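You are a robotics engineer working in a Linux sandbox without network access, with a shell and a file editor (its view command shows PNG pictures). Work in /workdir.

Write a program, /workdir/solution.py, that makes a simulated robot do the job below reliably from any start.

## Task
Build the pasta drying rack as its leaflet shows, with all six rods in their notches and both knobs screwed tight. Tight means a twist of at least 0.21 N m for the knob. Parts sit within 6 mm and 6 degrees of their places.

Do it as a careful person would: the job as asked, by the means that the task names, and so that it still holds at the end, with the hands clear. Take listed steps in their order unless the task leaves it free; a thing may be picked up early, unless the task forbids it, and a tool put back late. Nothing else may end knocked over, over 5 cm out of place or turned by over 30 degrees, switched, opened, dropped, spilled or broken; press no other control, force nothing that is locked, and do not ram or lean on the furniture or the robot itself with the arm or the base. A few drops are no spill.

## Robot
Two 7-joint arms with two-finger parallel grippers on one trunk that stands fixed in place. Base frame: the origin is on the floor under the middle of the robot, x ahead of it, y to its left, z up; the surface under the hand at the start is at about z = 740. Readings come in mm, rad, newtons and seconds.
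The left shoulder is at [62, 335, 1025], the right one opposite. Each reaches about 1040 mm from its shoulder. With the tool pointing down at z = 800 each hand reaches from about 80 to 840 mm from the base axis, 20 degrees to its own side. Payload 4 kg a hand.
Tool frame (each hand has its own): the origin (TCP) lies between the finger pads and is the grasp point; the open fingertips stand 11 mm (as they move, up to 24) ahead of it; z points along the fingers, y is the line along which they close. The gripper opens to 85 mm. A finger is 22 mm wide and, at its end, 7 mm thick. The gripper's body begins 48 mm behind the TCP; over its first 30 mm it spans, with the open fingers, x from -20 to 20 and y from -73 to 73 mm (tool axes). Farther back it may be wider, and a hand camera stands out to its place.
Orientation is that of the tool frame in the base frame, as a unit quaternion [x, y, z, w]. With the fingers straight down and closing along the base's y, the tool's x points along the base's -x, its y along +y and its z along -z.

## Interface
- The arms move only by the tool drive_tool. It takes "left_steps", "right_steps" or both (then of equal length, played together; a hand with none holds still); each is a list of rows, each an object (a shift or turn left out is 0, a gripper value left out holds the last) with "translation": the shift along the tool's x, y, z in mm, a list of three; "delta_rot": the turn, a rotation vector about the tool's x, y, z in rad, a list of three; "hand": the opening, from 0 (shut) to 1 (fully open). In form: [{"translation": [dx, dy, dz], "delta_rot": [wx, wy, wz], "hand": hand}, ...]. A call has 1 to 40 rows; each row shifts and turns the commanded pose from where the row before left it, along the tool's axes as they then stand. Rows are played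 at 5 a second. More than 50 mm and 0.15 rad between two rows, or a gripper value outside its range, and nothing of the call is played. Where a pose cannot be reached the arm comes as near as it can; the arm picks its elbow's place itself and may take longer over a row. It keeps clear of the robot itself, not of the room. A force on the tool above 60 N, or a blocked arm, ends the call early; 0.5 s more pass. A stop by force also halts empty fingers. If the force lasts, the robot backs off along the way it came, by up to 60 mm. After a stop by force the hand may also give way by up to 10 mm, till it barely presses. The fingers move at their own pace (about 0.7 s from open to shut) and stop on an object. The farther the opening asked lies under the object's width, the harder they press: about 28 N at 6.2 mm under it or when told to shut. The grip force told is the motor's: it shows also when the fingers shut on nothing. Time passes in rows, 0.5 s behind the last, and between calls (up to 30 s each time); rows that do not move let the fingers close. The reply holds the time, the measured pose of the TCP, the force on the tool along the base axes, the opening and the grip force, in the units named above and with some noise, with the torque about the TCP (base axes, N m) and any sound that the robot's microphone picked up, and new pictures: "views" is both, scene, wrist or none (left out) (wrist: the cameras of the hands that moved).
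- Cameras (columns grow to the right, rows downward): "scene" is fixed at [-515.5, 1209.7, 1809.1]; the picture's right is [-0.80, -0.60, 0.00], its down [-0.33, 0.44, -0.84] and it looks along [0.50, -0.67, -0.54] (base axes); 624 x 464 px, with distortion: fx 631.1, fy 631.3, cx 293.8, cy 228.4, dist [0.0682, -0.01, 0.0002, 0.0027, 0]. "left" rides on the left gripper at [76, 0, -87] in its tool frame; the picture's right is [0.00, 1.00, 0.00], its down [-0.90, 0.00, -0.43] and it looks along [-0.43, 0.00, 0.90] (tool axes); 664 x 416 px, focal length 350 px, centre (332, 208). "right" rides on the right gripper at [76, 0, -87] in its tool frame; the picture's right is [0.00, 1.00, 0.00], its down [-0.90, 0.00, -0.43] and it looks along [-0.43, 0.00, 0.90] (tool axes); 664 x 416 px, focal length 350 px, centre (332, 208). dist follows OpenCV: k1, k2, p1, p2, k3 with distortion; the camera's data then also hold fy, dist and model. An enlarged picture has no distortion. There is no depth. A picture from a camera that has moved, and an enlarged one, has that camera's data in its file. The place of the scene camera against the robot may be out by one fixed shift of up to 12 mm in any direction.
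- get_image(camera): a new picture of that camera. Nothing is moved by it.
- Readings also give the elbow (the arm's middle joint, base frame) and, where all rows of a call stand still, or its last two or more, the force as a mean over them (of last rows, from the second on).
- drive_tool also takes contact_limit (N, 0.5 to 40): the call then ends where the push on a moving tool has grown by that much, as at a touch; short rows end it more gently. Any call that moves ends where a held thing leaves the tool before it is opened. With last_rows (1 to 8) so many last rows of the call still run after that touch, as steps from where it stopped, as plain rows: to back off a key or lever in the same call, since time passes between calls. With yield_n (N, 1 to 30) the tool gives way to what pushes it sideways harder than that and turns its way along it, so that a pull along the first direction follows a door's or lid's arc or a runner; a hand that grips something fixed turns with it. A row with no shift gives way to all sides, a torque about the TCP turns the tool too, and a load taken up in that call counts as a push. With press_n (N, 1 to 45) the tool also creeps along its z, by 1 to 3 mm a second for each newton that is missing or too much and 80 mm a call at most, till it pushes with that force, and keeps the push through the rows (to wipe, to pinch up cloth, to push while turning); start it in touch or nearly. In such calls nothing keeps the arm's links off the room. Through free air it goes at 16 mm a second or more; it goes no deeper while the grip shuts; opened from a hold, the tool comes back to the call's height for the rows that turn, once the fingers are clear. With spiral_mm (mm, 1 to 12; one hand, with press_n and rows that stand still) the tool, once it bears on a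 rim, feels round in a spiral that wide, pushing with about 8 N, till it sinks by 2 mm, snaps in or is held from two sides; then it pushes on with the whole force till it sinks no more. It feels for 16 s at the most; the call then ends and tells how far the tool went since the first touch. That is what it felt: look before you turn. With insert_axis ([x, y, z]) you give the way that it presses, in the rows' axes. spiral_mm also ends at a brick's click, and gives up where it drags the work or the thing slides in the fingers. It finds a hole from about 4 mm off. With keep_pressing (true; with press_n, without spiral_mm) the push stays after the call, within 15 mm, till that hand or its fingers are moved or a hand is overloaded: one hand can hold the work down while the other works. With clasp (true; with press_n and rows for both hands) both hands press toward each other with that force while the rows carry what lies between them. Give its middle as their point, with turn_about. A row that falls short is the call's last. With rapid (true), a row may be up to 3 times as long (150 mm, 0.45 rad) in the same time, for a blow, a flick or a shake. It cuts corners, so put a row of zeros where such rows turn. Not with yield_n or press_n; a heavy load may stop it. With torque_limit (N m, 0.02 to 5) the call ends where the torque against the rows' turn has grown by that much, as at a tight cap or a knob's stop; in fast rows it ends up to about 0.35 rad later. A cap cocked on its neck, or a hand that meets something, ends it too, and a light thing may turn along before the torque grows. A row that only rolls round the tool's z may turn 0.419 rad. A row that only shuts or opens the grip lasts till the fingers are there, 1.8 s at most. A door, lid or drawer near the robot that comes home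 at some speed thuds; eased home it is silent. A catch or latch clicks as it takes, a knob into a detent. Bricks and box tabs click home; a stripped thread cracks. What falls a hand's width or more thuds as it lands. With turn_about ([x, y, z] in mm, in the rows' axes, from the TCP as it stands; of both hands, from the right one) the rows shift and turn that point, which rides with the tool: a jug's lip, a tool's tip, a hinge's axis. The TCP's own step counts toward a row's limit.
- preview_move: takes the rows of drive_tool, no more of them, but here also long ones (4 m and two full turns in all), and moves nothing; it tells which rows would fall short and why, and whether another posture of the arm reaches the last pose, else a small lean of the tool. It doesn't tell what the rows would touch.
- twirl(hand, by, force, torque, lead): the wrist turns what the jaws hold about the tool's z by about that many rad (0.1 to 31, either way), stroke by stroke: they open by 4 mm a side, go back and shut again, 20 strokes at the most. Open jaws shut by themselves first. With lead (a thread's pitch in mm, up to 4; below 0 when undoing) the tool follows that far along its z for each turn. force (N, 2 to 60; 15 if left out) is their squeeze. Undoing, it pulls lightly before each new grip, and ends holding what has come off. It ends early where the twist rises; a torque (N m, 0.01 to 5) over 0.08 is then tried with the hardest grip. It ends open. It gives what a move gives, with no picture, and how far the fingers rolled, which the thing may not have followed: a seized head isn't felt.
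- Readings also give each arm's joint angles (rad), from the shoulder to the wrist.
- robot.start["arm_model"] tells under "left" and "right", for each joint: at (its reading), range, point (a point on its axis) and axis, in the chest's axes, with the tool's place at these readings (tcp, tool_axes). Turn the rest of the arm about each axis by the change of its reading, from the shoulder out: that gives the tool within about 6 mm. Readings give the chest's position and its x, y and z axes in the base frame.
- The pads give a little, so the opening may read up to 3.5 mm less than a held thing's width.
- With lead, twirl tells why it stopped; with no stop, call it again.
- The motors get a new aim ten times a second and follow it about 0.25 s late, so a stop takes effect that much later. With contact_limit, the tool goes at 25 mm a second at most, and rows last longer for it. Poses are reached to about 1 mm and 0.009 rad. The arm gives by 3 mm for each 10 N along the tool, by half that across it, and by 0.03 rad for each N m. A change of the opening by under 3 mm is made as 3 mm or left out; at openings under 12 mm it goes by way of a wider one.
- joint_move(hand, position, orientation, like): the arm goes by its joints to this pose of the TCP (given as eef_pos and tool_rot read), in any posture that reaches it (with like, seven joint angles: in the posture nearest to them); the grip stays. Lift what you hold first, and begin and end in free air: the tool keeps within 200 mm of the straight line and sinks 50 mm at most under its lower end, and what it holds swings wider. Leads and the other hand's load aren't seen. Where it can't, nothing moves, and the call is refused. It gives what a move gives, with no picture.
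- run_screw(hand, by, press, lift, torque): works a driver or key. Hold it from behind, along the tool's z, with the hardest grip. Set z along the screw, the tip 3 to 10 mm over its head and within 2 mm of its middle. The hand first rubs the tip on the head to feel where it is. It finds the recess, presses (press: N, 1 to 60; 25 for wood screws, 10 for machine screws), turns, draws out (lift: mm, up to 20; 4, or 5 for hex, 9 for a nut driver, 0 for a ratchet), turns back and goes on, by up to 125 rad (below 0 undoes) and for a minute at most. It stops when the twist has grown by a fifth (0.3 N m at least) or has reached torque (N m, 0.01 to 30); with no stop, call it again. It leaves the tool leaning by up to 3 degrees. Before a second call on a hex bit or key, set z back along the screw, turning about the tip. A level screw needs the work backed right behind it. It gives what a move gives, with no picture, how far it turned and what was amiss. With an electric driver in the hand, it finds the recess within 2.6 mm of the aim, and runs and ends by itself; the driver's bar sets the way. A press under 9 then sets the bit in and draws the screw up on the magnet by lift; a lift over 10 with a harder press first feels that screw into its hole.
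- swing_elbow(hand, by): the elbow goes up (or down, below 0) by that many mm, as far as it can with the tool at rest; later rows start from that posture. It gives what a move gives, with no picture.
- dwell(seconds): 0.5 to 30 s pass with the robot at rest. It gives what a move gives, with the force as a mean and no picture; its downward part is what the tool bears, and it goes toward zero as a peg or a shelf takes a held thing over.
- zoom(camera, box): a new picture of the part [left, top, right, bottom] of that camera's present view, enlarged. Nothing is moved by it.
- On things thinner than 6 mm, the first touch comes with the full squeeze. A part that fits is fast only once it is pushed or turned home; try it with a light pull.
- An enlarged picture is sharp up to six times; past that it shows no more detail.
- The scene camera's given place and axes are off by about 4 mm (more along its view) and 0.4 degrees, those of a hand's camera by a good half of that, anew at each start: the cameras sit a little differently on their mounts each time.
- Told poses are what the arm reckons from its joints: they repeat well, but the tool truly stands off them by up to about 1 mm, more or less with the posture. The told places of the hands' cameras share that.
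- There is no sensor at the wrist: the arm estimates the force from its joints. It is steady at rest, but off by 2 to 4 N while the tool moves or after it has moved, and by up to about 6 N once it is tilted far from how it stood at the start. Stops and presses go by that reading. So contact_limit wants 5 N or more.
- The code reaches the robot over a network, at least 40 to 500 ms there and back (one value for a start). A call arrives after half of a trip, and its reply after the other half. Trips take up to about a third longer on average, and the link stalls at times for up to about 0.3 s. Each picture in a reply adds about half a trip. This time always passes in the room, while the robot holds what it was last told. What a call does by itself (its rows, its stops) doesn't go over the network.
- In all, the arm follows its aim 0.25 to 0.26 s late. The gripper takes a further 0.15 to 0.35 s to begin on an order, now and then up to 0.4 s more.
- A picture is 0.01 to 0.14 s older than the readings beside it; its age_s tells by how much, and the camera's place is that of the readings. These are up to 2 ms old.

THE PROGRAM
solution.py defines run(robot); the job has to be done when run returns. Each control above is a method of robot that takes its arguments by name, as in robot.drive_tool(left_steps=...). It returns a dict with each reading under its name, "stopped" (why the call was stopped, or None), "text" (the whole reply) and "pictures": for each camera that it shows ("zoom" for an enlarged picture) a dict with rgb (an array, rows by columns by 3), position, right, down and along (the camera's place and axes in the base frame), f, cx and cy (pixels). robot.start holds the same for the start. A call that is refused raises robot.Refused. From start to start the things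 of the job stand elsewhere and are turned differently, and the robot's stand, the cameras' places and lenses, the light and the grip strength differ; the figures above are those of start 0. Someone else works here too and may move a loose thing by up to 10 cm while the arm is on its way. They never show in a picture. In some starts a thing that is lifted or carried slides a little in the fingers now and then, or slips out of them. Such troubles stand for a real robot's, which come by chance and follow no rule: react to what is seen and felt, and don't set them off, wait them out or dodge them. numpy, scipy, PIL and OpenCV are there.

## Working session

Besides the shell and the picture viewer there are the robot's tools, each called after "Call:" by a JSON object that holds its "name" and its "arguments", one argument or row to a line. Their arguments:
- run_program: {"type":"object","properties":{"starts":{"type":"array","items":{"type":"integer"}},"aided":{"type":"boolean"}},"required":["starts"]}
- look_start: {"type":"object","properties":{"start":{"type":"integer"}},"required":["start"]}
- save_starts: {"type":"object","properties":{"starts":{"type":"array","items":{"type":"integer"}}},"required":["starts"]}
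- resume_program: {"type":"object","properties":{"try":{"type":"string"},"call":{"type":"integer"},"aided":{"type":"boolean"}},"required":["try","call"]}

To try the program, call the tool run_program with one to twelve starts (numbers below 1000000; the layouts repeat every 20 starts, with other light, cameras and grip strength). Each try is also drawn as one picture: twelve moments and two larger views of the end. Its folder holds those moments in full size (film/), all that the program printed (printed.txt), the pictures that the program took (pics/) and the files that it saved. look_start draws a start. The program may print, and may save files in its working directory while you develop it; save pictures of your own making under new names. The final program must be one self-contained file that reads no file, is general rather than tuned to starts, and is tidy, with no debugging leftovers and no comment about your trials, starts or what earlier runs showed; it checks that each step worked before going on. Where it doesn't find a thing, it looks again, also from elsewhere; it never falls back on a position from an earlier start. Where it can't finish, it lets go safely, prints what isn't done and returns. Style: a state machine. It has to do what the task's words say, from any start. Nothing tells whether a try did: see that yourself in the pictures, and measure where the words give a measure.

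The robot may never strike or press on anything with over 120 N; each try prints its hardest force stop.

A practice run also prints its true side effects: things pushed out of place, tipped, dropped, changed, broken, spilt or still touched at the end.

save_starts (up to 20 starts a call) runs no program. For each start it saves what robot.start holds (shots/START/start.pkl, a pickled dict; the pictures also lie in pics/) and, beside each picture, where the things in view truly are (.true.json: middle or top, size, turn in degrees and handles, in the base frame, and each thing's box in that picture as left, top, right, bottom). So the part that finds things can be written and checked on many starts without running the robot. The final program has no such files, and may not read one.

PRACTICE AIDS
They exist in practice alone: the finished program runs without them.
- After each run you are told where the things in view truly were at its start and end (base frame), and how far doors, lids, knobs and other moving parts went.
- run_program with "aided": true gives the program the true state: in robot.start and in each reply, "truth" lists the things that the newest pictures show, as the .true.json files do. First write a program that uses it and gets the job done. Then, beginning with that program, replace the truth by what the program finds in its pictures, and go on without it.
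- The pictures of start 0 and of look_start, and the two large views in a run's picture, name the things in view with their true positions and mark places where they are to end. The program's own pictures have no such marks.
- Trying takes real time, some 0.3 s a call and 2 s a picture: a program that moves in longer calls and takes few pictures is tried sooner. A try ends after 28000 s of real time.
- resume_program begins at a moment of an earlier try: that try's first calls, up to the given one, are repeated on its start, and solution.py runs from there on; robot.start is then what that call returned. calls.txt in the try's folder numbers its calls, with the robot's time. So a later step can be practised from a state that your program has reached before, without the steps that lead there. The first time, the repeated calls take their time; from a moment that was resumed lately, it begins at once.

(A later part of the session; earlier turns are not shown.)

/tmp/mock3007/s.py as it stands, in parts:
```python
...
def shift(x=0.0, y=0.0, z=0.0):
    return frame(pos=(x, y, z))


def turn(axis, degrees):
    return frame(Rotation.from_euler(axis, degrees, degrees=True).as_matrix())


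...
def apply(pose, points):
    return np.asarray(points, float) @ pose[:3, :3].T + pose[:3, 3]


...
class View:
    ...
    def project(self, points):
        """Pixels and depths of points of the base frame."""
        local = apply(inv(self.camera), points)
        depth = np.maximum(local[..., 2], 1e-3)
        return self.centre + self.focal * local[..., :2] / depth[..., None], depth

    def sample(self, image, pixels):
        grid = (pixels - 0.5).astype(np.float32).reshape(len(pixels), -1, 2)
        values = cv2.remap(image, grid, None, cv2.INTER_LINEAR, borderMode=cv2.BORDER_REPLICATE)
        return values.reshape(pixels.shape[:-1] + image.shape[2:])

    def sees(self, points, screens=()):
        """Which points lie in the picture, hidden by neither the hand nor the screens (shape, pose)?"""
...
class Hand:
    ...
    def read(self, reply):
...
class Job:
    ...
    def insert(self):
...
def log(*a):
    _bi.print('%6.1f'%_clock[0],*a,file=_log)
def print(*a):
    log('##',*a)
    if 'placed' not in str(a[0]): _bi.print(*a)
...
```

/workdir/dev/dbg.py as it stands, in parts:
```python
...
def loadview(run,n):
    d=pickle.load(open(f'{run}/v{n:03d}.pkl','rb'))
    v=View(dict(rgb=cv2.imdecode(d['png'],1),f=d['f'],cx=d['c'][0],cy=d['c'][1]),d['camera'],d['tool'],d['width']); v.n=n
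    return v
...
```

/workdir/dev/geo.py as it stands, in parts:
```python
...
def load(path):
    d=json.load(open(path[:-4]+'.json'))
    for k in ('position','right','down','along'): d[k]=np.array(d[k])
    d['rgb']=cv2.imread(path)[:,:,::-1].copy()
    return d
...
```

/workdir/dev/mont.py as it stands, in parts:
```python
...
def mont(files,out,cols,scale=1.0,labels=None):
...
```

Call:
{"name": "run_program", "arguments": {
  "starts": [20,21,23,24],
  "aided": true
}}

```text
start 20: the program ran to its end; ended at 124 s after 58 calls; force stops 0; side effects: none; picture: runs/015_start20/film.png
truly, at the start (base frame, mm): rack base middle [403.0, 39.0, 767.0], turned -166.0 degrees; post middle [446.0, 255.0, 764.0], turned 90.0 degrees; notched arm middle [449.0, 385.0, 761.0], turned -90.0 degrees; keeper strip middle [497.0, -256.0, 763.0], turned 177.0 degrees; post middle [446.0, 317.0, 764.0], turned 90.0 degrees; notched arm middle [435.0, 463.0, 761.0], turned 71.0 degrees; keeper strip middle [542.0, -258.0, 763.0], turned 177.0 degrees; rod middle [268.0, -246.0, 764.0], turned -93.0 degrees; rod middle [305.0, -247.0, 764.0], turned -93.0 degrees; rod middle [342.0, -249.0, 764.0], turned -93.0 degrees; rod middle [379.0, -251.0, 764.0], turned -93.0 degrees; rod middle [416.0, -253.0, 764.0], turned -93.0 degrees; rod middle [453.0, -254.0, 764.0], turned -93.0 degrees; knob middle [265.0, 431.0, 760.0], turned -77.0 degrees; knob middle [245.0, 215.0, 752.0], turned 122.0 degrees; pasta rack leaflet middle [736.0, 52.0, 873.0], turned -85.0 degrees
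truly, at the end (base frame, mm): rack base middle [403.0, 39.0, 767.0], turned -166.0 degrees; post middle [446.0, 255.0, 764.0], turned 90.0 degrees; notched arm middle [449.0, 385.0, 761.0], turned -90.0 degrees; keeper strip middle [497.0, -256.0, 763.0], turned 177.0 degrees; post middle [446.0, 317.0, 764.0], turned 90.0 degrees; notched arm middle [435.0, 463.0, 761.0], turned 71.0 degrees; keeper strip middle [542.0, -258.0, 763.0], turned 177.0 degrees; rod middle [305.0, -247.0, 764.0], turned -93.0 degrees; rod middle [342.0, -249.0, 764.0], turned -93.0 degrees; rod middle [379.0, -251.0, 764.0], turned -93.0 degrees; rod middle [416.0, -253.0, 764.0], turned -93.0 degrees; rod middle [453.0, -254.0, 764.0], turned -93.0 degrees; knob middle [265.0, 431.0, 760.0], turned -77.0 degrees; knob middle [245.0, 215.0, 752.0], turned 122.0 degrees; post board middle [419.0, 355.0, 753.0], turned -90.0 degrees

start 21: the program ran to its end; ended at 108 s after 58 calls; force stops 0; side effects: none; picture: runs/015_start21/film.png
truly, at the start (base frame, mm): rack base middle [417.0, 122.0, 767.0], turned -88.0 degrees; post middle [446.0, 355.0, 764.0], turned 90.0 degrees; notched arm middle [449.0, 485.0, 761.0], turned -90.0 degrees; keeper strip middle [493.0, -178.0, 763.0], turned -175.0 degrees; post middle [446.0, 417.0, 764.0], turned 90.0 degrees; notched arm middle [449.0, 549.0, 761.0], turned -90.0 degrees; keeper strip middle [538.0, -174.0, 763.0], turned -175.0 degrees; rod middle [264.0, -196.0, 764.0], turned -85.0 degrees; rod middle [301.0, -193.0, 764.0], turned -85.0 degrees; rod middle [338.0, -190.0, 764.0], turned -85.0 degrees; rod middle [375.0, -187.0, 764.0], turned -85.0 degrees; rod middle [412.0, -184.0, 764.0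], turned -85.0 degrees; rod middle [449.0, -181.0, 764.0], turned -85.0 degrees; knob middle [243.0, 527.0, 755.0], turned -12.0 degrees; knob middle [259.0, 409.0, 760.0], turned 90.0 degrees; rod board middle [405.0, -185.0, 753.0], turned -85.0 degrees
truly, at the end (base frame, mm): rack base middle [417.0, 122.0, 767.0], turned -88.0 degrees; post middle [446.0, 355.0, 764.0], turned 90.0 degrees; notched arm middle [449.0, 485.0, 761.0], turned -90.0 degrees; keeper strip middle [493.0, -178.0, 763.0], turned -175.0 degrees; post middle [446.0, 417.0, 764.0], turned 90.0 degrees; notched arm middle [449.0, 549.0, 761.0], turned -90.0 degrees; keeper strip middle [538.0, -174.0, 763.0], turned -175.0 degrees; rod middle [264.0, -196.0, 764.0], turned -85.0 degrees; rod middle [301.0, -193.0, 764.0], turned -85.0 degrees; rod middle [338.0, -190.0, 764.0], turned -85.0 degrees; rod middle [375.0, -187.0, 764.0], turned -85.0 degrees; rod middle [412.0, -184.0, 764.0], turned -85.0 degrees; rod middle [449.0, -181.0, 764.0], turned -85.0 degrees; knob middle [243.0, 527.0, 755.0], turned -12.0 degrees; knob middle [259.0, 409.0, 760.0], turned 90.0 degrees; post board middle [419.0, 455.0, 753.0], turned -90.0 degrees

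start 23: the program ran to its end; ended at 117 s after 62 calls; force stops 0; side effects: none; picture: runs/015_start23/film.png
truly, at the start (base frame, mm): rack base middle [436.0, 143.0, 767.0], turned -84.0 degrees; post middle [446.0, 355.0, 764.0], turned 90.0 degrees; notched arm middle [449.0, 485.0, 761.0], turned -90.0 degrees; keeper strip middle [501.0, -165.0, 763.0], turned 179.0 degrees; post middle [446.0, 417.0, 764.0], turned 90.0 degrees; notched arm middle [240.0, 556.0, 757.0], turned -174.0 degrees; keeper strip middle [546.0, -165.0, 763.0], turned 179.0 degrees; rod middle [272.0, -161.0, 764.0], turned -91.0 degrees; rod middle [309.0, -161.0, 764.0], turned -91.0 degrees; rod middle [346.0, -162.0, 764.0], turned -91.0 degrees; rod middle [383.0, -163.0, 764.0], turned -91.0 degrees; rod middle [420.0, -163.0, 764.0], turned -91.0 degrees; rod middle [457.0, -164.0, 764.0], turned -91.0 degrees; knob middle [283.0, 340.0, 760.0], turned 66.0 degrees; knob middle [520.0, 602.0, 755.0], turned 172.0 degrees; rod board middle [413.0, -163.0, 753.0], turned -91.0 degrees
truly, at the end (base frame, mm): rack base middle [436.0, 143.0, 767.0], turned -84.0 degrees; post middle [446.0, 355.0, 764.0], turned 90.0 degrees; notched arm middle [449.0, 485.0, 761.0], turned -90.0 degrees; keeper strip middle [501.0, -165.0, 763.0], turned 179.0 degrees; post middle [446.0, 417.0, 764.0], turned 90.0 degrees; notched arm middle [240.0, 556.0, 757.0], turned -174.0 degrees; keeper strip middle [546.0, -165.0, 763.0], turned 179.0 degrees; rod middle [272.0, -161.0, 764.0], turned -91.0 degrees; rod middle [309.0, -161.0, 764.0], turned -91.0 degrees; rod middle [346.0, -162.0, 764.0], turned -91.0 degrees; rod middle [383.0, -163.0, 764.0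], turned -91.0 degrees; rod middle [420.0, -163.0, 764.0], turned -91.0 degrees; rod middle [457.0, -164.0, 764.0], turned -91.0 degrees; knob middle [283.0, 340.0, 760.0], turned 66.0 degrees; knob middle [520.0, 602.0, 755.0], turned 172.0 degrees; post board middle [419.0, 455.0, 753.0], turned -90.0 degrees

start 24: the program ran to its end; ended at 126 s after 58 calls; force stops 0; side effects: none; picture: runs/015_start24/film.png
truly, at the start (base frame, mm): rack base middle [386.0, 133.0, 767.0], turned 163.0 degrees; post middle [431.0, 362.0, 764.0], turned 88.0 degrees; notched arm middle [438.0, 492.0, 761.0], turned -92.0 degrees; keeper strip middle [506.0, -185.0, 763.0], turned 180.0 degrees; post middle [433.0, 424.0, 764.0], turned 88.0 degrees; notched arm middle [348.0, 594.0, 761.0], turned 92.0 degrees; keeper strip middle [551.0, -185.0, 763.0], turned 180.0 degrees; rod middle [277.0, -184.0, 764.0], turned -90.0 degrees; rod middle [314.0, -184.0, 764.0], turned -90.0 degrees; rod middle [351.0, -184.0, 764.0], turned -90.0 degrees; rod middle [388.0, -184.0, 764.0], turned -90.0 degrees; rod middle [425.0, -184.0, 764.0], turned -90.0 degrees; rod middle [462.0, -184.0, 764.0], turned -90.0 degrees; knob middle [285.0, 399.0, 760.0], turned 25.0 degrees; knob middle [235.0, 311.0, 755.0], turned -170.0 degrees; pasta rack leaflet middle [742.0, 143.0, 873.0], turned -79.0 degrees
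truly, at the end (base frame, mm): rack base middle [386.0, 133.0, 767.0], turned 163.0 degrees; post middle [431.0, 362.0, 764.0], turned 88.0 degrees; notched arm middle [438.0, 492.0, 761.0], turned -92.0 degrees; keeper strip middle [506.0, -185.0, 763.0], turned 180.0 degrees; post middle [433.0, 424.0, 764.0], turned 88.0 degrees; notched arm middle [348.0, 594.0, 761.0], turned 92.0 degrees; keeper strip middle [551.0, -185.0, 763.0], turned 180.0 degrees; rod middle [277.0, -184.0, 764.0], turned -90.0 degrees; rod middle [314.0, -184.0, 764.0], turned -90.0 degrees; rod middle [388.0, -184.0, 764.0], turned -90.0 degrees; rod middle [425.0, -184.0, 764.0], turned -90.0 degrees; rod middle [462.0, -184.0, 764.0], turned -90.0 degrees; knob middle [285.0, 399.0, 760.0], turned 25.0 degrees; knob middle [235.0, 311.0, 755.0], turned -170.0 degrees; post board middle [407.0, 463.0, 753.0], turned -92.0 degrees
```

```bash
cd /workdir; ls -d runs/01[5-9]*; stat -c '%y %n' runs/01[5-9]*/log.txt runs/01[5-9]*/v001.pkl
```

```text
runs/015_start20
runs/015_start21
runs/015_start23
runs/015_start24
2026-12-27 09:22:43.976763933 +0000 runs/015_start20/log.txt
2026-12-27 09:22:32.761280905 +0000 runs/015_start21/log.txt
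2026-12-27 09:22:42.688456638 +0000 runs/015_start23/log.txt
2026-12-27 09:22:45.476566954 +0000 runs/015_start24/log.txt
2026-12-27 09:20:55.347581370 +0000 runs/015_start20/v001.pkl
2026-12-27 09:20:58.509014291 +0000 runs/015_start21/v001.pkl
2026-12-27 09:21:01.122340742 +0000 runs/015_start23/v001.pkl
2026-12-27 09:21:00.493034292 +0000 runs/015_start24/v001.pkl
```

Call:
{"name": "run_program", "arguments": {
  "starts": [22,25,26,27,28,29,30,31,32,33,34,36],
  "aided": true
}}

```text
start 22: the program ran to its end; ended at 56 s after 24 calls; force stops 0; side effects: none; picture: runs/016_start22/film.png
truly, at the start (base frame, mm): rack base middle [396.0, 149.0, 767.0], turned -105.0 degrees; post middle [444.0, 362.0, 764.0], turned 92.0 degrees; notched arm middle [441.0, 492.0, 761.0], turned -88.0 degrees; keeper strip middle [516.0, -227.0, 763.0], turned 178.0 degrees; post middle [441.0, 424.0, 764.0], turned 92.0 degrees; notched arm middle [363.0, 587.0, 761.0], turned 93.0 degrees; keeper strip middle [561.0, -229.0, 763.0], turned 178.0 degrees; rod middle [287.0, -219.0, 764.0], turned -92.0 degrees; rod middle [324.0, -220.0, 764.0], turned -92.0 degrees; rod middle [361.0, -222.0, 764.0], turned -92.0 degrees; rod middle [398.0, -223.0, 764.0], turned -92.0 degrees; rod middle [435.0, -224.0, 764.0], turned -92.0 degrees; rod middle [472.0, -226.0, 764.0], turned -92.0 degrees; knob middle [299.0, 376.0, 760.0], turned -174.0 degrees; knob middle [250.0, 414.0, 760.0], turned 1.0 degrees; rod board middle [428.0, -224.0, 753.0], turned -92.0 degrees
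truly, at the end (base frame, mm): rack base middle [396.0, 149.0, 767.0], turned -105.0 degrees; post middle [444.0, 362.0, 764.0], turned 92.0 degrees; notched arm middle [441.0, 492.0, 761.0], turned -88.0 degrees; keeper strip middle [516.0, -227.0, 763.0], turned 178.0 degrees; post middle [441.0, 424.0, 764.0], turned 92.0 degrees; notched arm middle [363.0, 587.0, 761.0], turned 93.0 degrees; keeper strip middle [561.0, -229.0, 763.0], turned 178.0 degrees; rod middle [435.0, -224.0, 764.0], turned -92.0 degrees; rod middle [472.0, -226.0, 764.0], turned -92.0 degrees; knob middle [299.0, 376.0, 760.0], turned -174.0 degrees; knob middle [250.0, 414.0, 760.0], turned 1.0 degrees; post board middle [413.0, 460.0, 753.0], turned -88.0 degrees

start 25: the program ran to its end; ended at 111 s after 59 calls; force stops 0; side effects: none; picture: runs/016_start25/film.png
truly, at the start (base frame, mm): rack base middle [445.0, 125.0, 767.0], turned -163.0 degrees; post middle [496.0, 305.0, 764.0], turned 90.0 degrees; notched arm middle [499.0, 435.0, 761.0], turned -90.0 degrees; keeper strip middle [541.0, -162.0, 763.0], turned -178.0 degrees; post middle [496.0, 367.0, 764.0], turned 90.0 degrees; notched arm middle [545.0, 523.0, 761.0], turned -68.0 degrees; keeper strip middle [586.0, -160.0, 763.0], turned -178.0 degrees; rod middle [312.0, -171.0, 764.0], turned -88.0 degrees; rod middle [349.0, -170.0, 764.0], turned -88.0 degrees; rod middle [386.0, -168.0, 764.0], turned -88.0 degrees; rod middle [423.0, -167.0, 764.0], turned -88.0 degrees; rod middle [460.0, -165.0, 764.0], turned -88.0 degrees; rod middle [497.0, -164.0, 764.0], turned -88.0 degrees; knob middle [285.0, 299.0, 755.0], turned -84.0 degrees; knob middle [366.0, 522.0, 760.0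], turned -76.0 degrees; rod board middle [453.0, -165.0, 753.0], turned -88.0 degrees
truly, at the end (base frame, mm): rack base middle [445.0, 125.0, 767.0], turned -163.0 degrees; post middle [496.0, 305.0, 764.0], turned 90.0 degrees; keeper strip middle [541.0, -162.0, 763.0], turned -178.0 degrees; keeper strip middle [586.0, -160.0, 763.0], turned -178.0 degrees; rod middle [312.0, -171.0, 764.0], turned -88.0 degrees; rod middle [349.0, -170.0, 764.0], turned -88.0 degrees; rod middle [386.0, -168.0, 764.0], turned -88.0 degrees; rod middle [423.0, -167.0, 764.0], turned -88.0 degrees; rod middle [460.0, -165.0, 764.0], turned -88.0 degrees; rod middle [497.0, -164.0, 764.0], turned -88.0 degrees; knob middle [285.0, 299.0, 755.0], turned -84.0 degrees; knob middle [366.0, 522.0, 760.0], turned -76.0 degrees; post board middle [469.0, 405.0, 753.0], turned -90.0 degrees

start 26: the program ran to its end; ended at 105 s after 58 calls; force stops 0; side effects: none; picture: runs/016_start26/film.png
truly, at the start (base frame, mm): rack base middle [456.0, 164.0, 767.0], turned 29.0 degrees; post middle [496.0, 355.0, 764.0], turned 90.0 degrees; notched arm middle [499.0, 485.0, 761.0], turned -90.0 degrees; keeper strip middle [548.0, -167.0, 763.0], turned 177.0 degrees; post middle [496.0, 417.0, 764.0], turned 90.0 degrees; notched arm middle [503.0, 588.0, 761.0], turned -120.0 degrees; keeper strip middle [593.0, -169.0, 763.0], turned 177.0 degrees; rod middle [319.0, -155.0, 764.0], turned -93.0 degrees; rod middle [356.0, -157.0, 764.0], turned -93.0 degrees; rod middle [393.0, -159.0, 764.0], turned -93.0 degrees; rod middle [430.0, -161.0, 764.0], turned -93.0 degrees; rod middle [467.0, -163.0, 764.0], turned -93.0 degrees; rod middle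 [504.0, -164.0, 764.0], turned -93.0 degrees; knob middle [305.0, 606.0, 755.0], turned 8.0 degrees; knob middle [347.0, 483.0, 760.0], turned -34.0 degrees; rod board middle [460.0, -162.0, 753.0], turned -93.0 degrees
truly, at the end (base frame, mm): rack base middle [456.0, 164.0, 767.0], turned 29.0 degrees; post middle [496.0, 355.0, 764.0], turned 90.0 degrees; notched arm middle [499.0, 485.0, 761.0], turned -90.0 degrees; keeper strip middle [548.0, -167.0, 763.0], turned 177.0 degrees; post middle [496.0, 417.0, 764.0], turned 90.0 degrees; notched arm middle [503.0, 588.0, 761.0], turned -120.0 degrees; keeper strip middle [593.0, -169.0, 763.0], turned 177.0 degrees; rod middle [319.0, -155.0, 764.0], turned -93.0 degrees; rod middle [356.0, -157.0, 764.0], turned -93.0 degrees; rod middle [393.0, -159.0, 764.0], turned -93.0 degrees; rod middle [430.0, -161.0, 764.0], turned -93.0 degrees; rod middle [467.0, -163.0, 764.0], turned -93.0 degrees; rod middle [504.0, -164.0, 764.0], turned -93.0 degrees; knob middle [305.0, 606.0, 755.0], turned 8.0 degrees; knob middle [347.0, 483.0, 760.0], turned -34.0 degrees; post board middle [469.0, 455.0, 753.0], turned -90.0 degrees

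start 27: the program ran to its end; ended at 122 s after 58 calls; force stops 0; side effects: none; picture: runs/016_start27/film.png
truly, at the start (base frame, mm): rack base middle [432.0, 129.0, 767.0], turned -94.0 degrees; post middle [437.0, 346.0, 764.0], turned 89.0 degrees; notched arm middle [442.0, 476.0, 761.0], turned -91.0 degrees; keeper strip middle [487.0, -195.0, 763.0], turned 178.0 degrees; post middle [438.0, 408.0, 764.0], turned 89.0 degrees; notched arm middle [383.0, 559.0, 761.0], turned 111.0 degrees; keeper strip middle [532.0, -196.0, 763.0], turned 178.0 degrees; rod middle [258.0, -189.0, 764.0], turned -92.0 degrees; rod middle [295.0, -190.0, 764.0], turned -92.0 degrees; rod middle [332.0, -191.0, 764.0], turned -92.0 degrees; rod middle [369.0, -192.0, 764.0], turned -92.0 degrees; rod middle [406.0, -193.0, 764.0], turned -92.0 degrees; rod middle [443.0, -194.0, 764.0], turned -92.0 degrees; knob middle [287.0, 303.0, 755.0], turned -180.0 degrees; knob middle [250.0, 452.0, 760.0], turned -17.0 degrees; pasta rack leaflet middle [719.0, 216.0, 873.0], turned -82.0 degrees
truly, at the end (base frame, mm): rack base middle [432.0, 129.0, 767.0], turned -94.0 degrees; post middle [437.0, 346.0, 764.0], turned 89.0 degrees; notched arm middle [442.0, 476.0, 761.0], turned -91.0 degrees; keeper strip middle [487.0, -195.0, 763.0], turned 178.0 degrees; post middle [438.0, 408.0, 764.0], turned 89.0 degrees; notched arm middle [383.0, 559.0, 761.0], turned 111.0 degrees; keeper strip middle [532.0, -196.0, 763.0], turned 178.0 degrees; rod middle [258.0, -189.0, 764.0], turned -92.0 degrees; rod middle [295.0, -190.0, 764.0], turned -92.0 degrees; rod middle [332.0, -191.0, 764.0], turned -92.0 degrees; rod middle [369.0, -192.0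, 764.0], turned -92.0 degrees; rod middle [406.0, -193.0, 764.0], turned -92.0 degrees; rod middle [443.0, -194.0, 764.0], turned -92.0 degrees; knob middle [287.0, 303.0, 755.0], turned -180.0 degrees; knob middle [250.0, 452.0, 760.0], turned -17.0 degrees; post board middle [412.0, 447.0, 753.0], turned -91.0 degrees

start 28: the program ran to its end; ended at 58 s after 26 calls; force stops 0; side effects: none; picture: runs/016_start28/film.png
truly, at the start (base frame, mm): rack base middle [394.0, 158.0, 767.0], turned 26.0 degrees; post middle [446.0, 355.0, 764.0], turned 90.0 degrees; notched arm middle [449.0, 485.0, 761.0], turned -90.0 degrees; keeper strip middle [507.0, -155.0, 763.0], turned -180.0 degrees; post middle [446.0, 417.0, 764.0], turned 90.0 degrees; notched arm middle [449.0, 549.0, 761.0], turned -90.0 degrees; keeper strip middle [552.0, -155.0, 763.0], turned -180.0 degrees; rod middle [278.0, -155.0, 764.0], turned -90.0 degrees; rod middle [315.0, -155.0, 764.0], turned -90.0 degrees; rod middle [352.0, -155.0, 764.0], turned -90.0 degrees; rod middle [389.0, -155.0, 764.0], turned -90.0 degrees; rod middle [426.0, -155.0, 764.0], turned -90.0 degrees; rod middle [463.0, -155.0, 764.0], turned -90.0 degrees; knob middle [258.0, 333.0, 760.0], turned 37.0 degrees; knob middle [266.0, 430.0, 760.0], turned 126.0 degrees; pasta rack leaflet middle [704.0, 218.0, 873.0], turned -96.0 degrees
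truly, at the end (base frame, mm): rack base middle [394.0, 158.0, 767.0], turned 26.0 degrees; post middle [446.0, 355.0, 764.0], turned 90.0 degrees; notched arm middle [449.0, 485.0, 761.0], turned -90.0 degrees; keeper strip middle [507.0, -155.0, 763.0], turned -180.0 degrees; post middle [446.0, 417.0, 764.0], turned 90.0 degrees; notched arm middle [449.0, 549.0, 761.0], turned -90.0 degrees; keeper strip middle [552.0, -155.0, 763.0], turned -180.0 degrees; rod middle [278.0, -155.0, 764.0], turned -90.0 degrees; rod middle [315.0, -155.0, 764.0], turned -90.0 degrees; rod middle [352.0, -155.0, 764.0], turned -90.0 degrees; rod middle [389.0, -155.0, 764.0], turned -90.0 degrees; rod middle [426.0, -155.0, 764.0], turned -90.0 degrees; rod middle [463.0, -155.0, 764.0], turned -90.0 degrees; knob middle [258.0, 333.0, 760.0], turned 37.0 degrees; knob middle [266.0, 430.0, 760.0], turned 126.0 degrees; post board middle [419.0, 455.0, 753.0], turned -90.0 degrees

start 29: the program ran to its end; ended at 107 s after 57 calls; force stops 0; side effects: none; picture: runs/016_start29/film.png
truly, at the start (base frame, mm): rack base middle [399.0, 81.0, 767.0], turned -166.0 degrees; post middle [446.0, 305.0, 764.0], turned 90.0 degrees; notched arm middle [449.0, 435.0, 761.0], turned -90.0 degrees; keeper strip middle [484.0, -207.0, 763.0], turned 179.0 degrees; post middle [446.0, 367.0, 764.0], turned 90.0 degrees; notched arm middle [459.0, 547.0, 759.0], turned 72.0 degrees; keeper strip middle [529.0, -208.0, 763.0], turned 179.0 degrees; rod middle [255.0, -205.0, 764.0], turned -91.0 degrees; rod middle [292.0, -205.0, 764.0], turned -91.0 degrees; rod middle [329.0, -205.0, 764.0], turned -91.0 degrees; rod middle [366.0, -206.0, 764.0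], turned -91.0 degrees; rod middle [403.0, -206.0, 764.0], turned -91.0 degrees; rod middle [440.0, -207.0, 764.0], turned -91.0 degrees; knob middle [256.0, 500.0, 760.0], turned -132.0 degrees; knob middle [296.0, 251.0, 755.0], turned 3.0 degrees; pasta rack leaflet middle [694.0, 45.0, 873.0], turned -87.0 degrees
truly, at the end (base frame, mm): rack base middle [399.0, 81.0, 767.0], turned -166.0 degrees; post middle [446.0, 305.0, 764.0], turned 90.0 degrees; notched arm middle [449.0, 435.0, 761.0], turned -90.0 degrees; keeper strip middle [484.0, -207.0, 763.0], turned 179.0 degrees; post middle [446.0, 367.0, 764.0], turned 90.0 degrees; notched arm middle [459.0, 547.0, 759.0], turned 72.0 degrees; keeper strip middle [529.0, -208.0, 763.0], turned 179.0 degrees; rod middle [292.0, -205.0, 764.0], turned -91.0 degrees; rod middle [329.0, -205.0, 764.0], turned -91.0 degrees; rod middle [366.0, -206.0, 764.0], turned -91.0 degrees; rod middle [403.0, -206.0, 764.0], turned -91.0 degrees; rod middle [440.0, -207.0, 764.0], turned -91.0 degrees; knob middle [256.0, 500.0, 760.0], turned -132.0 degrees; knob middle [296.0, 251.0, 755.0], turned 3.0 degrees; post board middle [419.0, 405.0, 753.0], turned -90.0 degrees; pasta rack leaflet middle [694.0, 45.0, 873.0], turned -87.0 degrees

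start 30: the program ran to its end; ended at 108 s after 59 calls; force stops 0; side effects: none; picture: runs/016_start30/film.png
truly, at the start (base frame, mm): rack base middle [436.0, 167.0, 767.0], turned -93.0 degrees; post middle [441.0, 373.0, 764.0], turned 93.0 degrees; notched arm middle [438.0, 503.0, 761.0], turned -87.0 degrees; keeper strip middle [498.0, -154.0, 763.0], turned 180.0 degrees; post middle [438.0, 435.0, 764.0], turned 93.0 degrees; notched arm middle [360.0, 591.0, 761.0], turned -84.0 degrees; keeper strip middle [543.0, -154.0, 763.0], turned 180.0 degrees; rod middle [269.0, -152.0, 764.0], turned -90.0 degrees; rod middle [306.0, -152.0, 764.0], turned -90.0 degrees; rod middle [343.0, -153.0, 764.0], turned -90.0 degrees; rod middle [380.0, -153.0, 764.0], turned -90.0 degrees; rod middle [417.0, -153.0, 764.0], turned -90.0 degrees; rod middle [454.0, -153.0, 764.0], turned -90.0 degrees; knob middle [270.0, 508.0, 760.0], turned -82.0 degrees; knob middle [292.0, 317.0, 755.0], turned -170.0 degrees; rod board middle [410.0, -153.0, 753.0], turned -90.0 degrees
truly, at the end (base frame, mm): rack base middle [436.0, 167.0, 767.0], turned -93.0 degrees; post middle [441.0, 373.0, 764.0], turned 93.0 degrees; notched arm middle [438.0, 503.0, 761.0], turned -87.0 degrees; keeper strip middle [498.0, -154.0, 763.0], turned 180.0 degrees; post middle [438.0, 435.0, 764.0], turned 93.0 degrees; notched arm middle [360.0, 591.0, 761.0], turned -84.0 degrees; keeper strip middle [543.0, -154.0, 763.0], turned 180.0 degrees; rod middle [269.0, -152.0, 764.0], turned -90.0 degrees; rod middle [306.0, -152.0, 764.0], turned -90.0 degrees; rod middle [343.0, -153.0, 764.0], turned -90.0 degrees; rod middle [380.0, -153.0, 764.0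], turned -90.0 degrees; rod middle [454.0, -153.0, 764.0], turned -90.0 degrees; knob middle [270.0, 508.0, 760.0], turned -82.0 degrees; knob middle [292.0, 317.0, 755.0], turned -170.0 degrees; post board middle [409.0, 472.0, 753.0], turned -87.0 degrees

start 31: the program ran to its end; ended at 129 s after 58 calls; force stops 0; side effects: none; picture: runs/016_start31/film.png
truly, at the start (base frame, mm): rack base middle [392.0, 199.0, 767.0], turned -13.0 degrees; post middle [443.0, 367.0, 764.0], turned 90.0 degrees; notched arm middle [447.0, 497.0, 761.0], turned -90.0 degrees; keeper strip middle [488.0, -187.0, 763.0], turned -180.0 degrees; post middle [444.0, 429.0, 764.0], turned 90.0 degrees; notched arm middle [447.0, 561.0, 761.0], turned -90.0 degrees; keeper strip middle [533.0, -187.0, 763.0], turned -180.0 degrees; rod middle [259.0, -189.0, 764.0], turned -90.0 degrees; rod middle [296.0, -189.0, 764.0], turned -90.0 degrees; rod middle [333.0, -188.0, 764.0], turned -90.0 degrees; rod middle [370.0, -188.0, 764.0], turned -90.0 degrees; rod middle [407.0, -188.0, 764.0], turned -90.0 degrees; rod middle [444.0, -188.0, 764.0], turned -90.0 degrees; knob middle [231.0, 520.0, 755.0], turned 80.0 degrees; knob middle [253.0, 414.0, 760.0], turned 7.0 degrees; pasta rack leaflet middle [738.0, 128.0, 873.0], turned -77.0 degrees
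truly, at the end (base frame, mm): rack base middle [392.0, 199.0, 767.0], turned -13.0 degrees; post middle [443.0, 367.0, 764.0], turned 90.0 degrees; notched arm middle [447.0, 497.0, 761.0], turned -90.0 degrees; keeper strip middle [488.0, -187.0, 763.0], turned -180.0 degrees; post middle [444.0, 429.0, 764.0], turned 90.0 degrees; notched arm middle [447.0, 561.0, 761.0], turned -90.0 degrees; keeper strip middle [533.0, -187.0, 763.0], turned -180.0 degrees; rod middle [259.0, -189.0, 764.0], turned -90.0 degrees; rod middle [296.0, -189.0, 764.0], turned -90.0 degrees; rod middle [333.0, -188.0, 764.0], turned -90.0 degrees; rod middle [444.0, -188.0, 764.0], turned -90.0 degrees; knob middle [231.0, 520.0, 755.0], turned 80.0 degrees; knob middle [253.0, 414.0, 760.0], turned 7.0 degrees; post board middle [417.0, 467.0, 753.0], turned -90.0 degrees

start 32: the program ran to its end; ended at 133 s after 58 calls; force stops 0; side effects: none; picture: runs/016_start32/film.png
truly, at the start (base frame, mm): rack base middle [413.0, 87.0, 767.0], turned -97.0 degrees; post middle [446.0, 305.0, 764.0], turned 90.0 degrees; notched arm middle [449.0, 435.0, 761.0], turned -90.0 degrees; keeper strip middle [506.0, -213.0, 763.0], turned -180.0 degrees; post middle [446.0, 367.0, 764.0], turned 90.0 degrees; notched arm middle [380.0, 546.0, 759.0], turned -75.0 degrees; keeper strip middle [551.0, -213.0, 763.0], turned -180.0 degrees; rod middle [276.0, -215.0, 764.0], turned -90.0 degrees; rod middle [313.0, -215.0, 764.0], turned -90.0 degrees; rod middle [350.0, -214.0, 764.0], turned -90.0 degrees; rod middle [387.0, -214.0, 764.0], turned -90.0 degrees; rod middle [424.0, -214.0, 764.0], turned -90.0 degrees; rod middle [461.0, -214.0, 764.0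], turned -90.0 degrees; knob middle [228.0, 422.0, 755.0], turned 103.0 degrees; knob middle [301.0, 298.0, 760.0], turned -95.0 degrees; pasta rack leaflet middle [733.0, 63.0, 873.0], turned -95.0 degrees
truly, at the end (base frame, mm): rack base middle [413.0, 87.0, 767.0], turned -97.0 degrees; post middle [446.0, 305.0, 764.0], turned 90.0 degrees; notched arm middle [449.0, 435.0, 761.0], turned -90.0 degrees; keeper strip middle [506.0, -213.0, 763.0], turned -180.0 degrees; post middle [446.0, 367.0, 764.0], turned 90.0 degrees; notched arm middle [380.0, 546.0, 759.0], turned -75.0 degrees; keeper strip middle [551.0, -213.0, 763.0], turned -180.0 degrees; rod middle [276.0, -215.0, 764.0], turned -90.0 degrees; rod middle [313.0, -215.0, 764.0], turned -90.0 degrees; rod middle [350.0, -214.0, 764.0], turned -90.0 degrees; rod middle [387.0, -214.0, 764.0], turned -90.0 degrees; rod middle [424.0, -214.0, 764.0], turned -90.0 degrees; rod middle [461.0, -214.0, 764.0], turned -90.0 degrees; knob middle [228.0, 422.0, 755.0], turned 103.0 degrees; knob middle [301.0, 298.0, 760.0], turned -95.0 degrees; post board middle [419.0, 405.0, 753.0], turned -90.0 degrees

start 33: the program ran to its end; ended at 53 s after 24 calls; force stops 0; side effects: none; picture: runs/016_start33/film.png
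truly, at the start (base frame, mm): rack base middle [404.0, 86.0, 767.0], turned -110.0 degrees; post middle [437.0, 329.0, 764.0], turned 92.0 degrees; notched arm middle [436.0, 459.0, 761.0], turned -88.0 degrees; keeper strip middle [495.0, -244.0, 763.0], turned 175.0 degrees; post middle [435.0, 391.0, 764.0], turned 92.0 degrees; notched arm middle [433.0, 523.0, 761.0], turned -88.0 degrees; keeper strip middle [540.0, -248.0, 763.0], turned 175.0 degrees; rod middle [267.0, -223.0, 764.0], turned -95.0 degrees; rod middle [304.0, -226.0, 764.0], turned -95.0 degrees; rod middle [341.0, -230.0, 764.0], turned -95.0 degrees; rod middle [378.0, -233.0, 764.0], turned -95.0 degrees; rod middle [415.0, -237.0, 764.0], turned -95.0 degrees; rod middle [451.0, -240.0, 764.0], turned -95.0 degrees; knob middle [280.0, 521.0, 760.0], turned -60.0 degrees; knob middle [257.0, 402.0, 760.0], turned 136.0 degrees; pasta rack leaflet middle [725.0, 140.0, 873.0], turned -93.0 degrees
truly, at the end (base frame, mm): rack base middle [404.0, 86.0, 767.0], turned -110.0 degrees; post middle [437.0, 329.0, 764.0], turned 92.0 degrees; notched arm middle [436.0, 459.0, 761.0], turned -88.0 degrees; keeper strip middle [495.0, -244.0, 763.0], turned 175.0 degrees; post middle [435.0, 391.0, 764.0], turned 92.0 degrees; notched arm middle [433.0, 523.0, 761.0], turned -88.0 degrees; keeper strip middle [540.0, -248.0, 763.0], turned 175.0 degrees; rod middle [267.0, -223.0, 764.0], turned -95.0 degrees; rod middle [304.0, -226.0, 764.0], turned -95.0 degrees; rod middle [341.0, -230.0, 764.0], turned -95.0 degrees; rod middle [378.0, -233.0, 764.0], turned -95.0 degrees; rod middle [415.0, -237.0, 764.0], turned -95.0 degrees; rod middle [451.0, -240.0, 764.0], turned -95.0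 degrees; knob middle [280.0, 521.0, 760.0], turned -60.0 degrees; knob middle [257.0, 402.0, 760.0], turned 136.0 degrees; post board middle [407.0, 428.0, 753.0], turned -88.0 degrees

start 34: the program ran to its end; ended at 55 s after 24 calls; force stops 0; side effects: none; picture: runs/016_start34/film.png
truly, at the start (base frame, mm): rack base middle [378.0, 98.0, 767.0], turned -178.0 degrees; post middle [422.0, 343.0, 764.0], turned 89.0 degrees; notched arm middle [375.0, 469.0, 761.0], turned -80.0 degrees; keeper strip middle [491.0, -177.0, 763.0], turned 177.0 degrees; post middle [424.0, 405.0, 764.0], turned 89.0 degrees; notched arm middle [430.0, 537.0, 761.0], turned -91.0 degrees; keeper strip middle [536.0, -179.0, 763.0], turned 177.0 degrees; rod middle [262.0, -166.0, 764.0], turned -93.0 degrees; rod middle [299.0, -168.0, 764.0], turned -93.0 degrees; rod middle [336.0, -170.0, 764.0], turned -93.0 degrees; rod middle [373.0, -172.0, 764.0], turned -93.0 degrees; rod middle [410.0, -173.0, 764.0], turned -93.0 degrees; rod middle [447.0, -175.0, 764.0], turned -93.0 degrees; knob middle [280.0, 319.0, 760.0], turned -5.0 degrees; knob middle [261.0, 560.0, 760.0], turned -79.0 degrees; pasta rack leaflet middle [719.0, 105.0, 873.0], turned -95.0 degrees
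truly, at the end (base frame, mm): rack base middle [378.0, 98.0, 767.0], turned -178.0 degrees; post middle [422.0, 343.0, 764.0], turned 89.0 degrees; notched arm middle [375.0, 469.0, 761.0], turned -80.0 degrees; keeper strip middle [491.0, -177.0, 763.0], turned 177.0 degrees; post middle [424.0, 405.0, 764.0], turned 89.0 degrees; notched arm middle [430.0, 537.0, 761.0], turned -91.0 degrees; keeper strip middle [536.0, -179.0, 763.0], turned 177.0 degrees; rod middle [262.0, -166.0, 764.0], turned -93.0 degrees; rod middle [299.0, -168.0, 764.0], turned -93.0 degrees; rod middle [336.0, -170.0, 764.0], turned -93.0 degrees; rod middle [373.0, -172.0, 764.0], turned -93.0 degrees; rod middle [410.0, -173.0, 764.0], turned -93.0 degrees; rod middle [447.0, -175.0, 764.0], turned -93.0 degrees; knob middle [280.0, 319.0, 760.0], turned -5.0 degrees; knob middle [261.0, 560.0, 760.0], turned -79.0 degrees; post board middle [398.0, 444.0, 753.0], turned -91.0 degrees

start 36: the program ran to its end; ended at 49 s after 24 calls; force stops 0; side effects: none; picture: runs/016_start36/film.png
truly, at the start (base frame, mm): rack base middle [405.0, 135.0, 767.0], turned -150.0 degrees; post middle [446.0, 355.0, 764.0], turned 90.0 degrees; notched arm middle [343.0, 569.0, 761.0], turned -1.0 degrees; keeper strip middle [494.0, -163.0, 763.0], turned 179.0 degrees; post middle [446.0, 417.0, 764.0], turned 90.0 degrees; notched arm middle [527.0, 597.0, 758.0], turned 98.0 degrees; keeper strip middle [539.0, -164.0, 763.0], turned 179.0 degrees; rod middle [265.0, -161.0, 764.0], turned -91.0 degrees; rod middle [302.0, -161.0, 764.0], turned -91.0 degrees; rod middle [339.0, -162.0, 764.0], turned -91.0 degrees; rod middle [376.0, -162.0, 764.0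], turned -91.0 degrees; rod middle [413.0, -162.0, 764.0], turned -91.0 degrees; rod middle [450.0, -163.0, 764.0], turned -91.0 degrees; knob middle [508.0, 519.0, 760.0], turned -132.0 degrees; knob middle [495.0, 463.0, 760.0], turned 14.0 degrees; rod board middle [406.0, -162.0, 753.0], turned -91.0 degrees
truly, at the end (base frame, mm): rack base middle [405.0, 135.0, 767.0], turned -150.0 degrees; post middle [446.0, 355.0, 764.0], turned 90.0 degrees; notched arm middle [343.0, 569.0, 761.0], turned -1.0 degrees; keeper strip middle [494.0, -163.0, 763.0], turned 179.0 degrees; post middle [446.0, 417.0, 764.0], turned 90.0 degrees; notched arm middle [527.0, 597.0, 758.0], turned 98.0 degrees; keeper strip middle [539.0, -164.0, 763.0], turned 179.0 degrees; rod middle [302.0, -161.0, 764.0], turned -91.0 degrees; rod middle [339.0, -162.0, 764.0], turned -91.0 degrees; rod middle [376.0, -162.0, 764.0], turned -91.0 degrees; rod middle [413.0, -162.0, 764.0], turned -91.0 degrees; rod middle [450.0, -163.0, 764.0], turned -91.0 degrees; knob middle [508.0, 519.0, 760.0], turned -132.0 degrees; knob middle [495.0, 463.0, 760.0], turned 14.0 degrees; post board middle [419.0, 455.0, 753.0], turned -90.0 degrees
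```

```bash
cd /workdir; for d in runs/016*; do echo $d $(stat -c '%y' $d/v001.pkl | cut -c12-19) $(stat -c '%y' $d/log.txt | cut -c12-19); done
```

```text
runs/016_start22 09:23:46 09:24:29
runs/016_start25 09:23:49 09:25:32
runs/016_start26 09:24:41 09:26:11
runs/016_start27 09:24:19 09:26:03
runs/016_start28 09:24:46 09:25:27
runs/016_start29 09:23:46 09:25:27
runs/016_start30 09:24:45 09:26:19
runs/016_start31 09:23:52 09:25:45
runs/016_start32 09:24:48 09:26:29
runs/016_start33 09:24:14 09:24:51
runs/016_start34 09:24:11 09:24:52
runs/016_start36 09:24:11 09:24:46
```

```bash
cd /workdir; cat > /tmp/a.py <<'E'
import glob
for f in sorted(glob.glob('dev/p[1-6]_*.py'))+['dev/dbg.py']: exec(open(f).read())
sys.path.insert(0,'dev'); from mont import mont
R=sorted(glob.glob('runs/01[56]_*'),key=lambda r:r[-2:])
mont([loadview(r,5).rgb[:,:,::-1] for r in R],'dev/m1.png',4,0.55,[r[-2:] for r in R])
E
python3 /tmp/a.py
```

```text
(no output)
```

View /workdir/dev/m1.png

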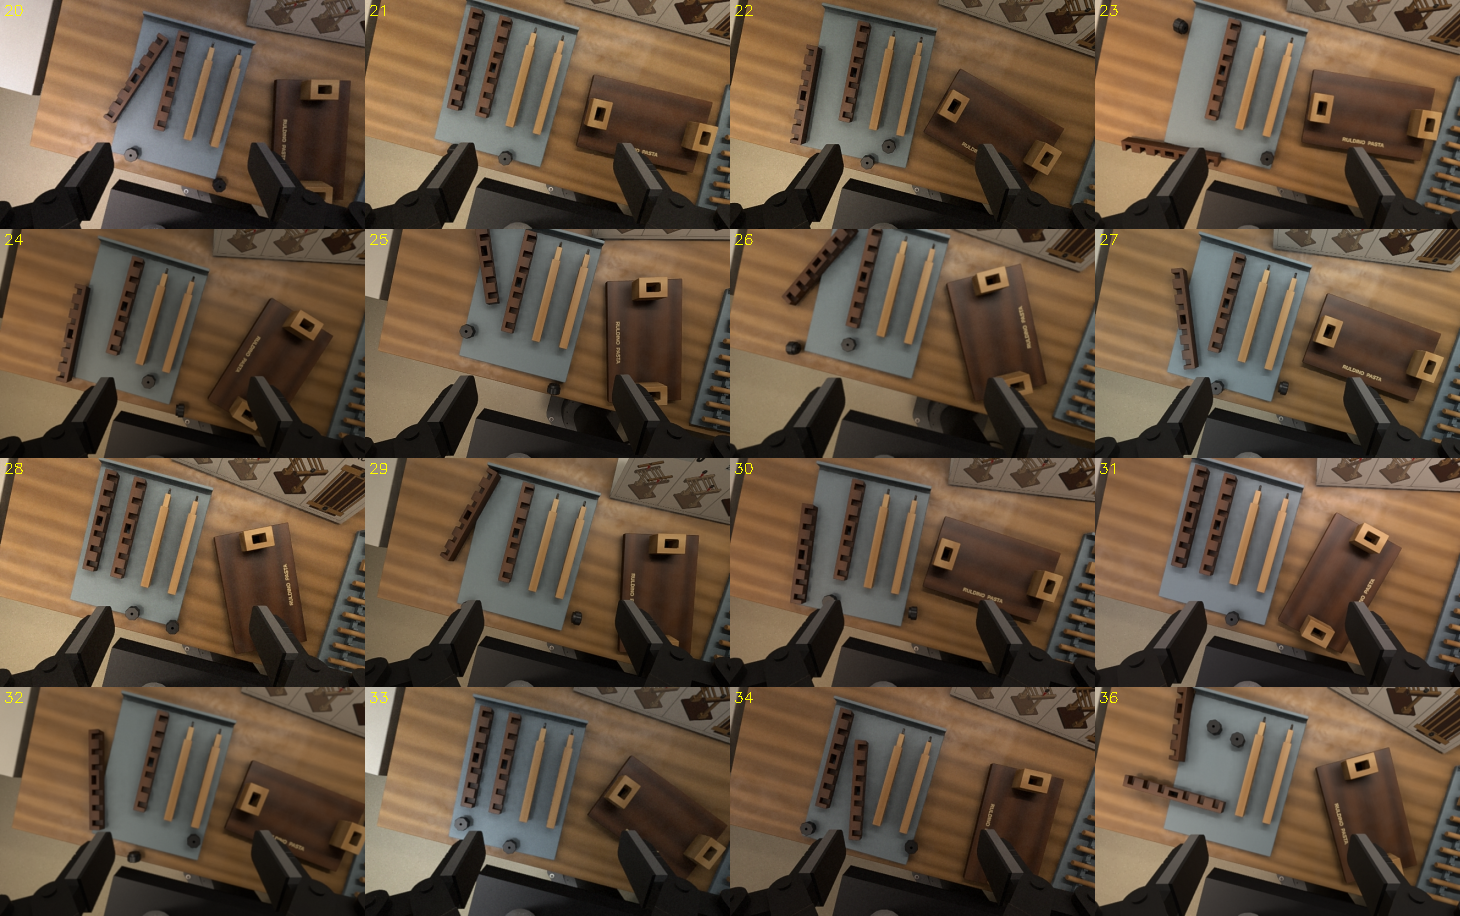

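```bash
cd /workdir; cat > dev/data.py <<'E'
import glob,time
for f in sorted(glob.glob('dev/p[1-6]_*.py'))+['dev/dbg.py']: exec(open(f).read())
sys.path.insert(0,'dev'); from mont import mont
RUNS={int(r.split('start')[1]):r for r in sorted(glob.glob('runs/01[56]_*'))}
def dataset(n):
    r=RUNS[n]; D=pickle.load(open(r+'/data.pkl','rb')); views=[]
    for side,k in D['overview']:
        v=loadview(r,k)
        if side=='left' and 'calibrated' in D: v.camera=v.tool@D['calibrated']
        views.append(v)
    return D,views
E
cat > /tmp/a.py <<'E'
exec(open('dev/data.py').read())
for n in RUNS:
    D,V=dataset(n); out={}
    for t in D['truth']:
        c=shift(*t['centre'])@turn('z',t['yaw']); nm=t['name']
        P={'rack base':[('base',(0,30,-9)),('table',(0,100,-27))],'post board':[('board',(-125,0,-3))],'post':[('post',(0,0,14))],'knob':[('knob',(8,0,8))],'keeper strip':[('keeper',(0,50,5))],'pasta rack leaflet':[('leaf',(0,-93,-128)),('table',(0,-115,-133))],'notched arm':[('arm',(-9,45,11))]}.get(nm,[])
        for k,p in P:
            p=apply(c,[p])
            for v in V:
                if v.sees(p)[0]:
                    s=np.log(v.sample(v.smooth-15,v.project(p)[0])[0]); out.setdefault(k,[]).append((s[0]-s[2],s[1]))
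    print(n,' '.join('%s %.2f..%.2f L%.1f'%(k,*np.percentile(np.array(x)[:,0],(10,90)),np.median(np.array(x)[:,1])) for k,x in sorted(out.items())))
E
python3 /tmp/a.py
```

```text
20 arm 0.43..0.51 L4.3 base 0.57..0.65 L3.9 board 0.29..0.54 L4.3 keeper 0.62..0.75 L4.6 knob 0.07..0.12 L4.2 leaf 0.18..0.23 L4.5 post 0.63..0.70 L4.7 table 0.47..0.69 L4.4
21 arm 0.52..0.69 L4.4 base 0.57..0.71 L4.4 board -0.00..-0.00 L5.0 keeper 0.64..0.84 L4.9 knob 0.09..0.15 L4.2 leaf 0.30..0.31 L4.8 post 0.71..0.79 L5.0 table 0.50..0.70 L4.9
23 arm 0.55..0.76 L4.4 base 0.57..0.73 L4.3 board 0.03..0.03 L5.0 keeper 0.67..0.87 L4.8 knob 0.24..0.36 L3.7 leaf 0.29..0.32 L4.8 post 0.74..0.83 L4.9 table 0.52..0.78 L4.7
24 arm 0.57..0.65 L4.3 base 0.63..0.84 L4.0 board 0.59..0.63 L3.6 keeper 0.68..0.88 L4.7 knob 0.23..0.26 L3.8 leaf 0.32..0.33 L4.6 post 0.79..0.87 L4.7 table 0.49..0.86 L4.4
22 arm 0.45..0.71 L4.2 base 0.58..0.79 L3.9 board 0.54..0.62 L3.8 keeper 0.64..0.78 L4.6 knob 0.18..0.36 L4.3 leaf 0.33..0.33 L4.5 post 0.77..0.87 L4.7 table 0.62..0.77 L4.5
25 arm 0.44..0.62 L4.3 base 0.55..0.70 L4.1 board -0.03..-0.02 L4.7 keeper 0.59..0.85 L4.8 knob 0.11..0.19 L4.1 leaf 0.27..0.28 L4.6 post 0.71..0.77 L4.8 table 0.53..0.80 L4.4
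26 arm 0.50..0.62 L4.4 base 0.60..0.75 L4.1 board -0.02..-0.02 L4.7 keeper 0.60..0.83 L4.8 knob 0.13..0.18 L3.9 leaf 0.28..0.29 L4.7 post 0.67..0.78 L4.9 table 0.46..0.77 L4.6
27 arm 0.39..0.56 L4.4 base 0.45..0.60 L4.3 board 0.42..0.48 L4.1 keeper 0.57..0.75 L4.7 knob -0.00..0.04 L4.0 leaf 0.18..0.19 L4.9 post 0.64..0.72 L5.0 table 0.36..0.60 L4.8
28 arm 0.57..0.69 L4.4 base 0.73..0.83 L4.0 board 0.01..0.02 L4.9 keeper 0.69..0.87 L4.8 knob 0.16..0.20 L4.0 leaf 0.31..0.35 L4.8 post 0.75..0.84 L4.9 table 0.48..0.85 L4.6
29 arm 0.53..0.66 L4.1 base 0.67..0.79 L4.0 board -0.01..-0.00 L4.5 keeper 0.72..0.90 L4.7 knob 0.15..0.19 L3.9 leaf 0.28..0.32 L4.5 post 0.74..0.83 L4.7 table 0.65..0.80 L4.5
30 arm 0.56..0.69 L4.2 base 0.53..0.72 L4.1 board 0.51..0.57 L4.2 keeper 0.64..0.85 L4.7 knob 0.20..0.23 L3.6 leaf 0.28..0.30 L4.7 post 0.73..0.84 L4.8 table 0.53..0.74 L4.7
31 arm 0.47..0.59 L4.3 base 0.57..0.72 L4.2 board -0.07..-0.06 L4.8 keeper 0.56..0.83 L4.8 knob 0.02..0.06 L3.8 leaf 0.24..0.26 L4.8 post 0.68..0.75 L4.9 table 0.51..0.72 L4.8
32 arm 0.54..0.67 L4.3 base 0.62..0.74 L4.1 board -0.02..-0.01 L4.7 keeper 0.70..0.84 L4.7 knob 0.14..0.16 L4.0 leaf 0.29..0.35 L4.6 post 0.75..0.81 L4.7 table 0.56..0.74 L4.7
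33 arm 0.15..0.44 L4.3 base 0.54..0.65 L3.9 board -0.15..-0.10 L4.9 keeper 0.67..0.79 L4.6 knob -0.04..-0.03 L4.5 leaf 0.19..0.20 L4.6 post 0.61..0.68 L4.7 table 0.45..0.72 L4.6
34 arm 0.54..0.66 L4.2 base 0.61..0.81 L4.0 board -0.02..-0.02 L4.6 keeper 0.67..0.89 L4.7 knob 0.13..0.15 L3.9 leaf 0.27..0.30 L4.7 post 0.77..0.84 L4.7 table 0.55..0.91 L4.6
36 arm 0.50..0.70 L4.1 base 0.58..0.69 L4.1 board 0.45..0.54 L3.9 keeper 0.62..0.83 L4.7 knob 0.06..0.09 L4.1 leaf 0.24..0.26 L4.7 post 0.70..0.78 L4.8 table 0.46..0.77 L4.6
```

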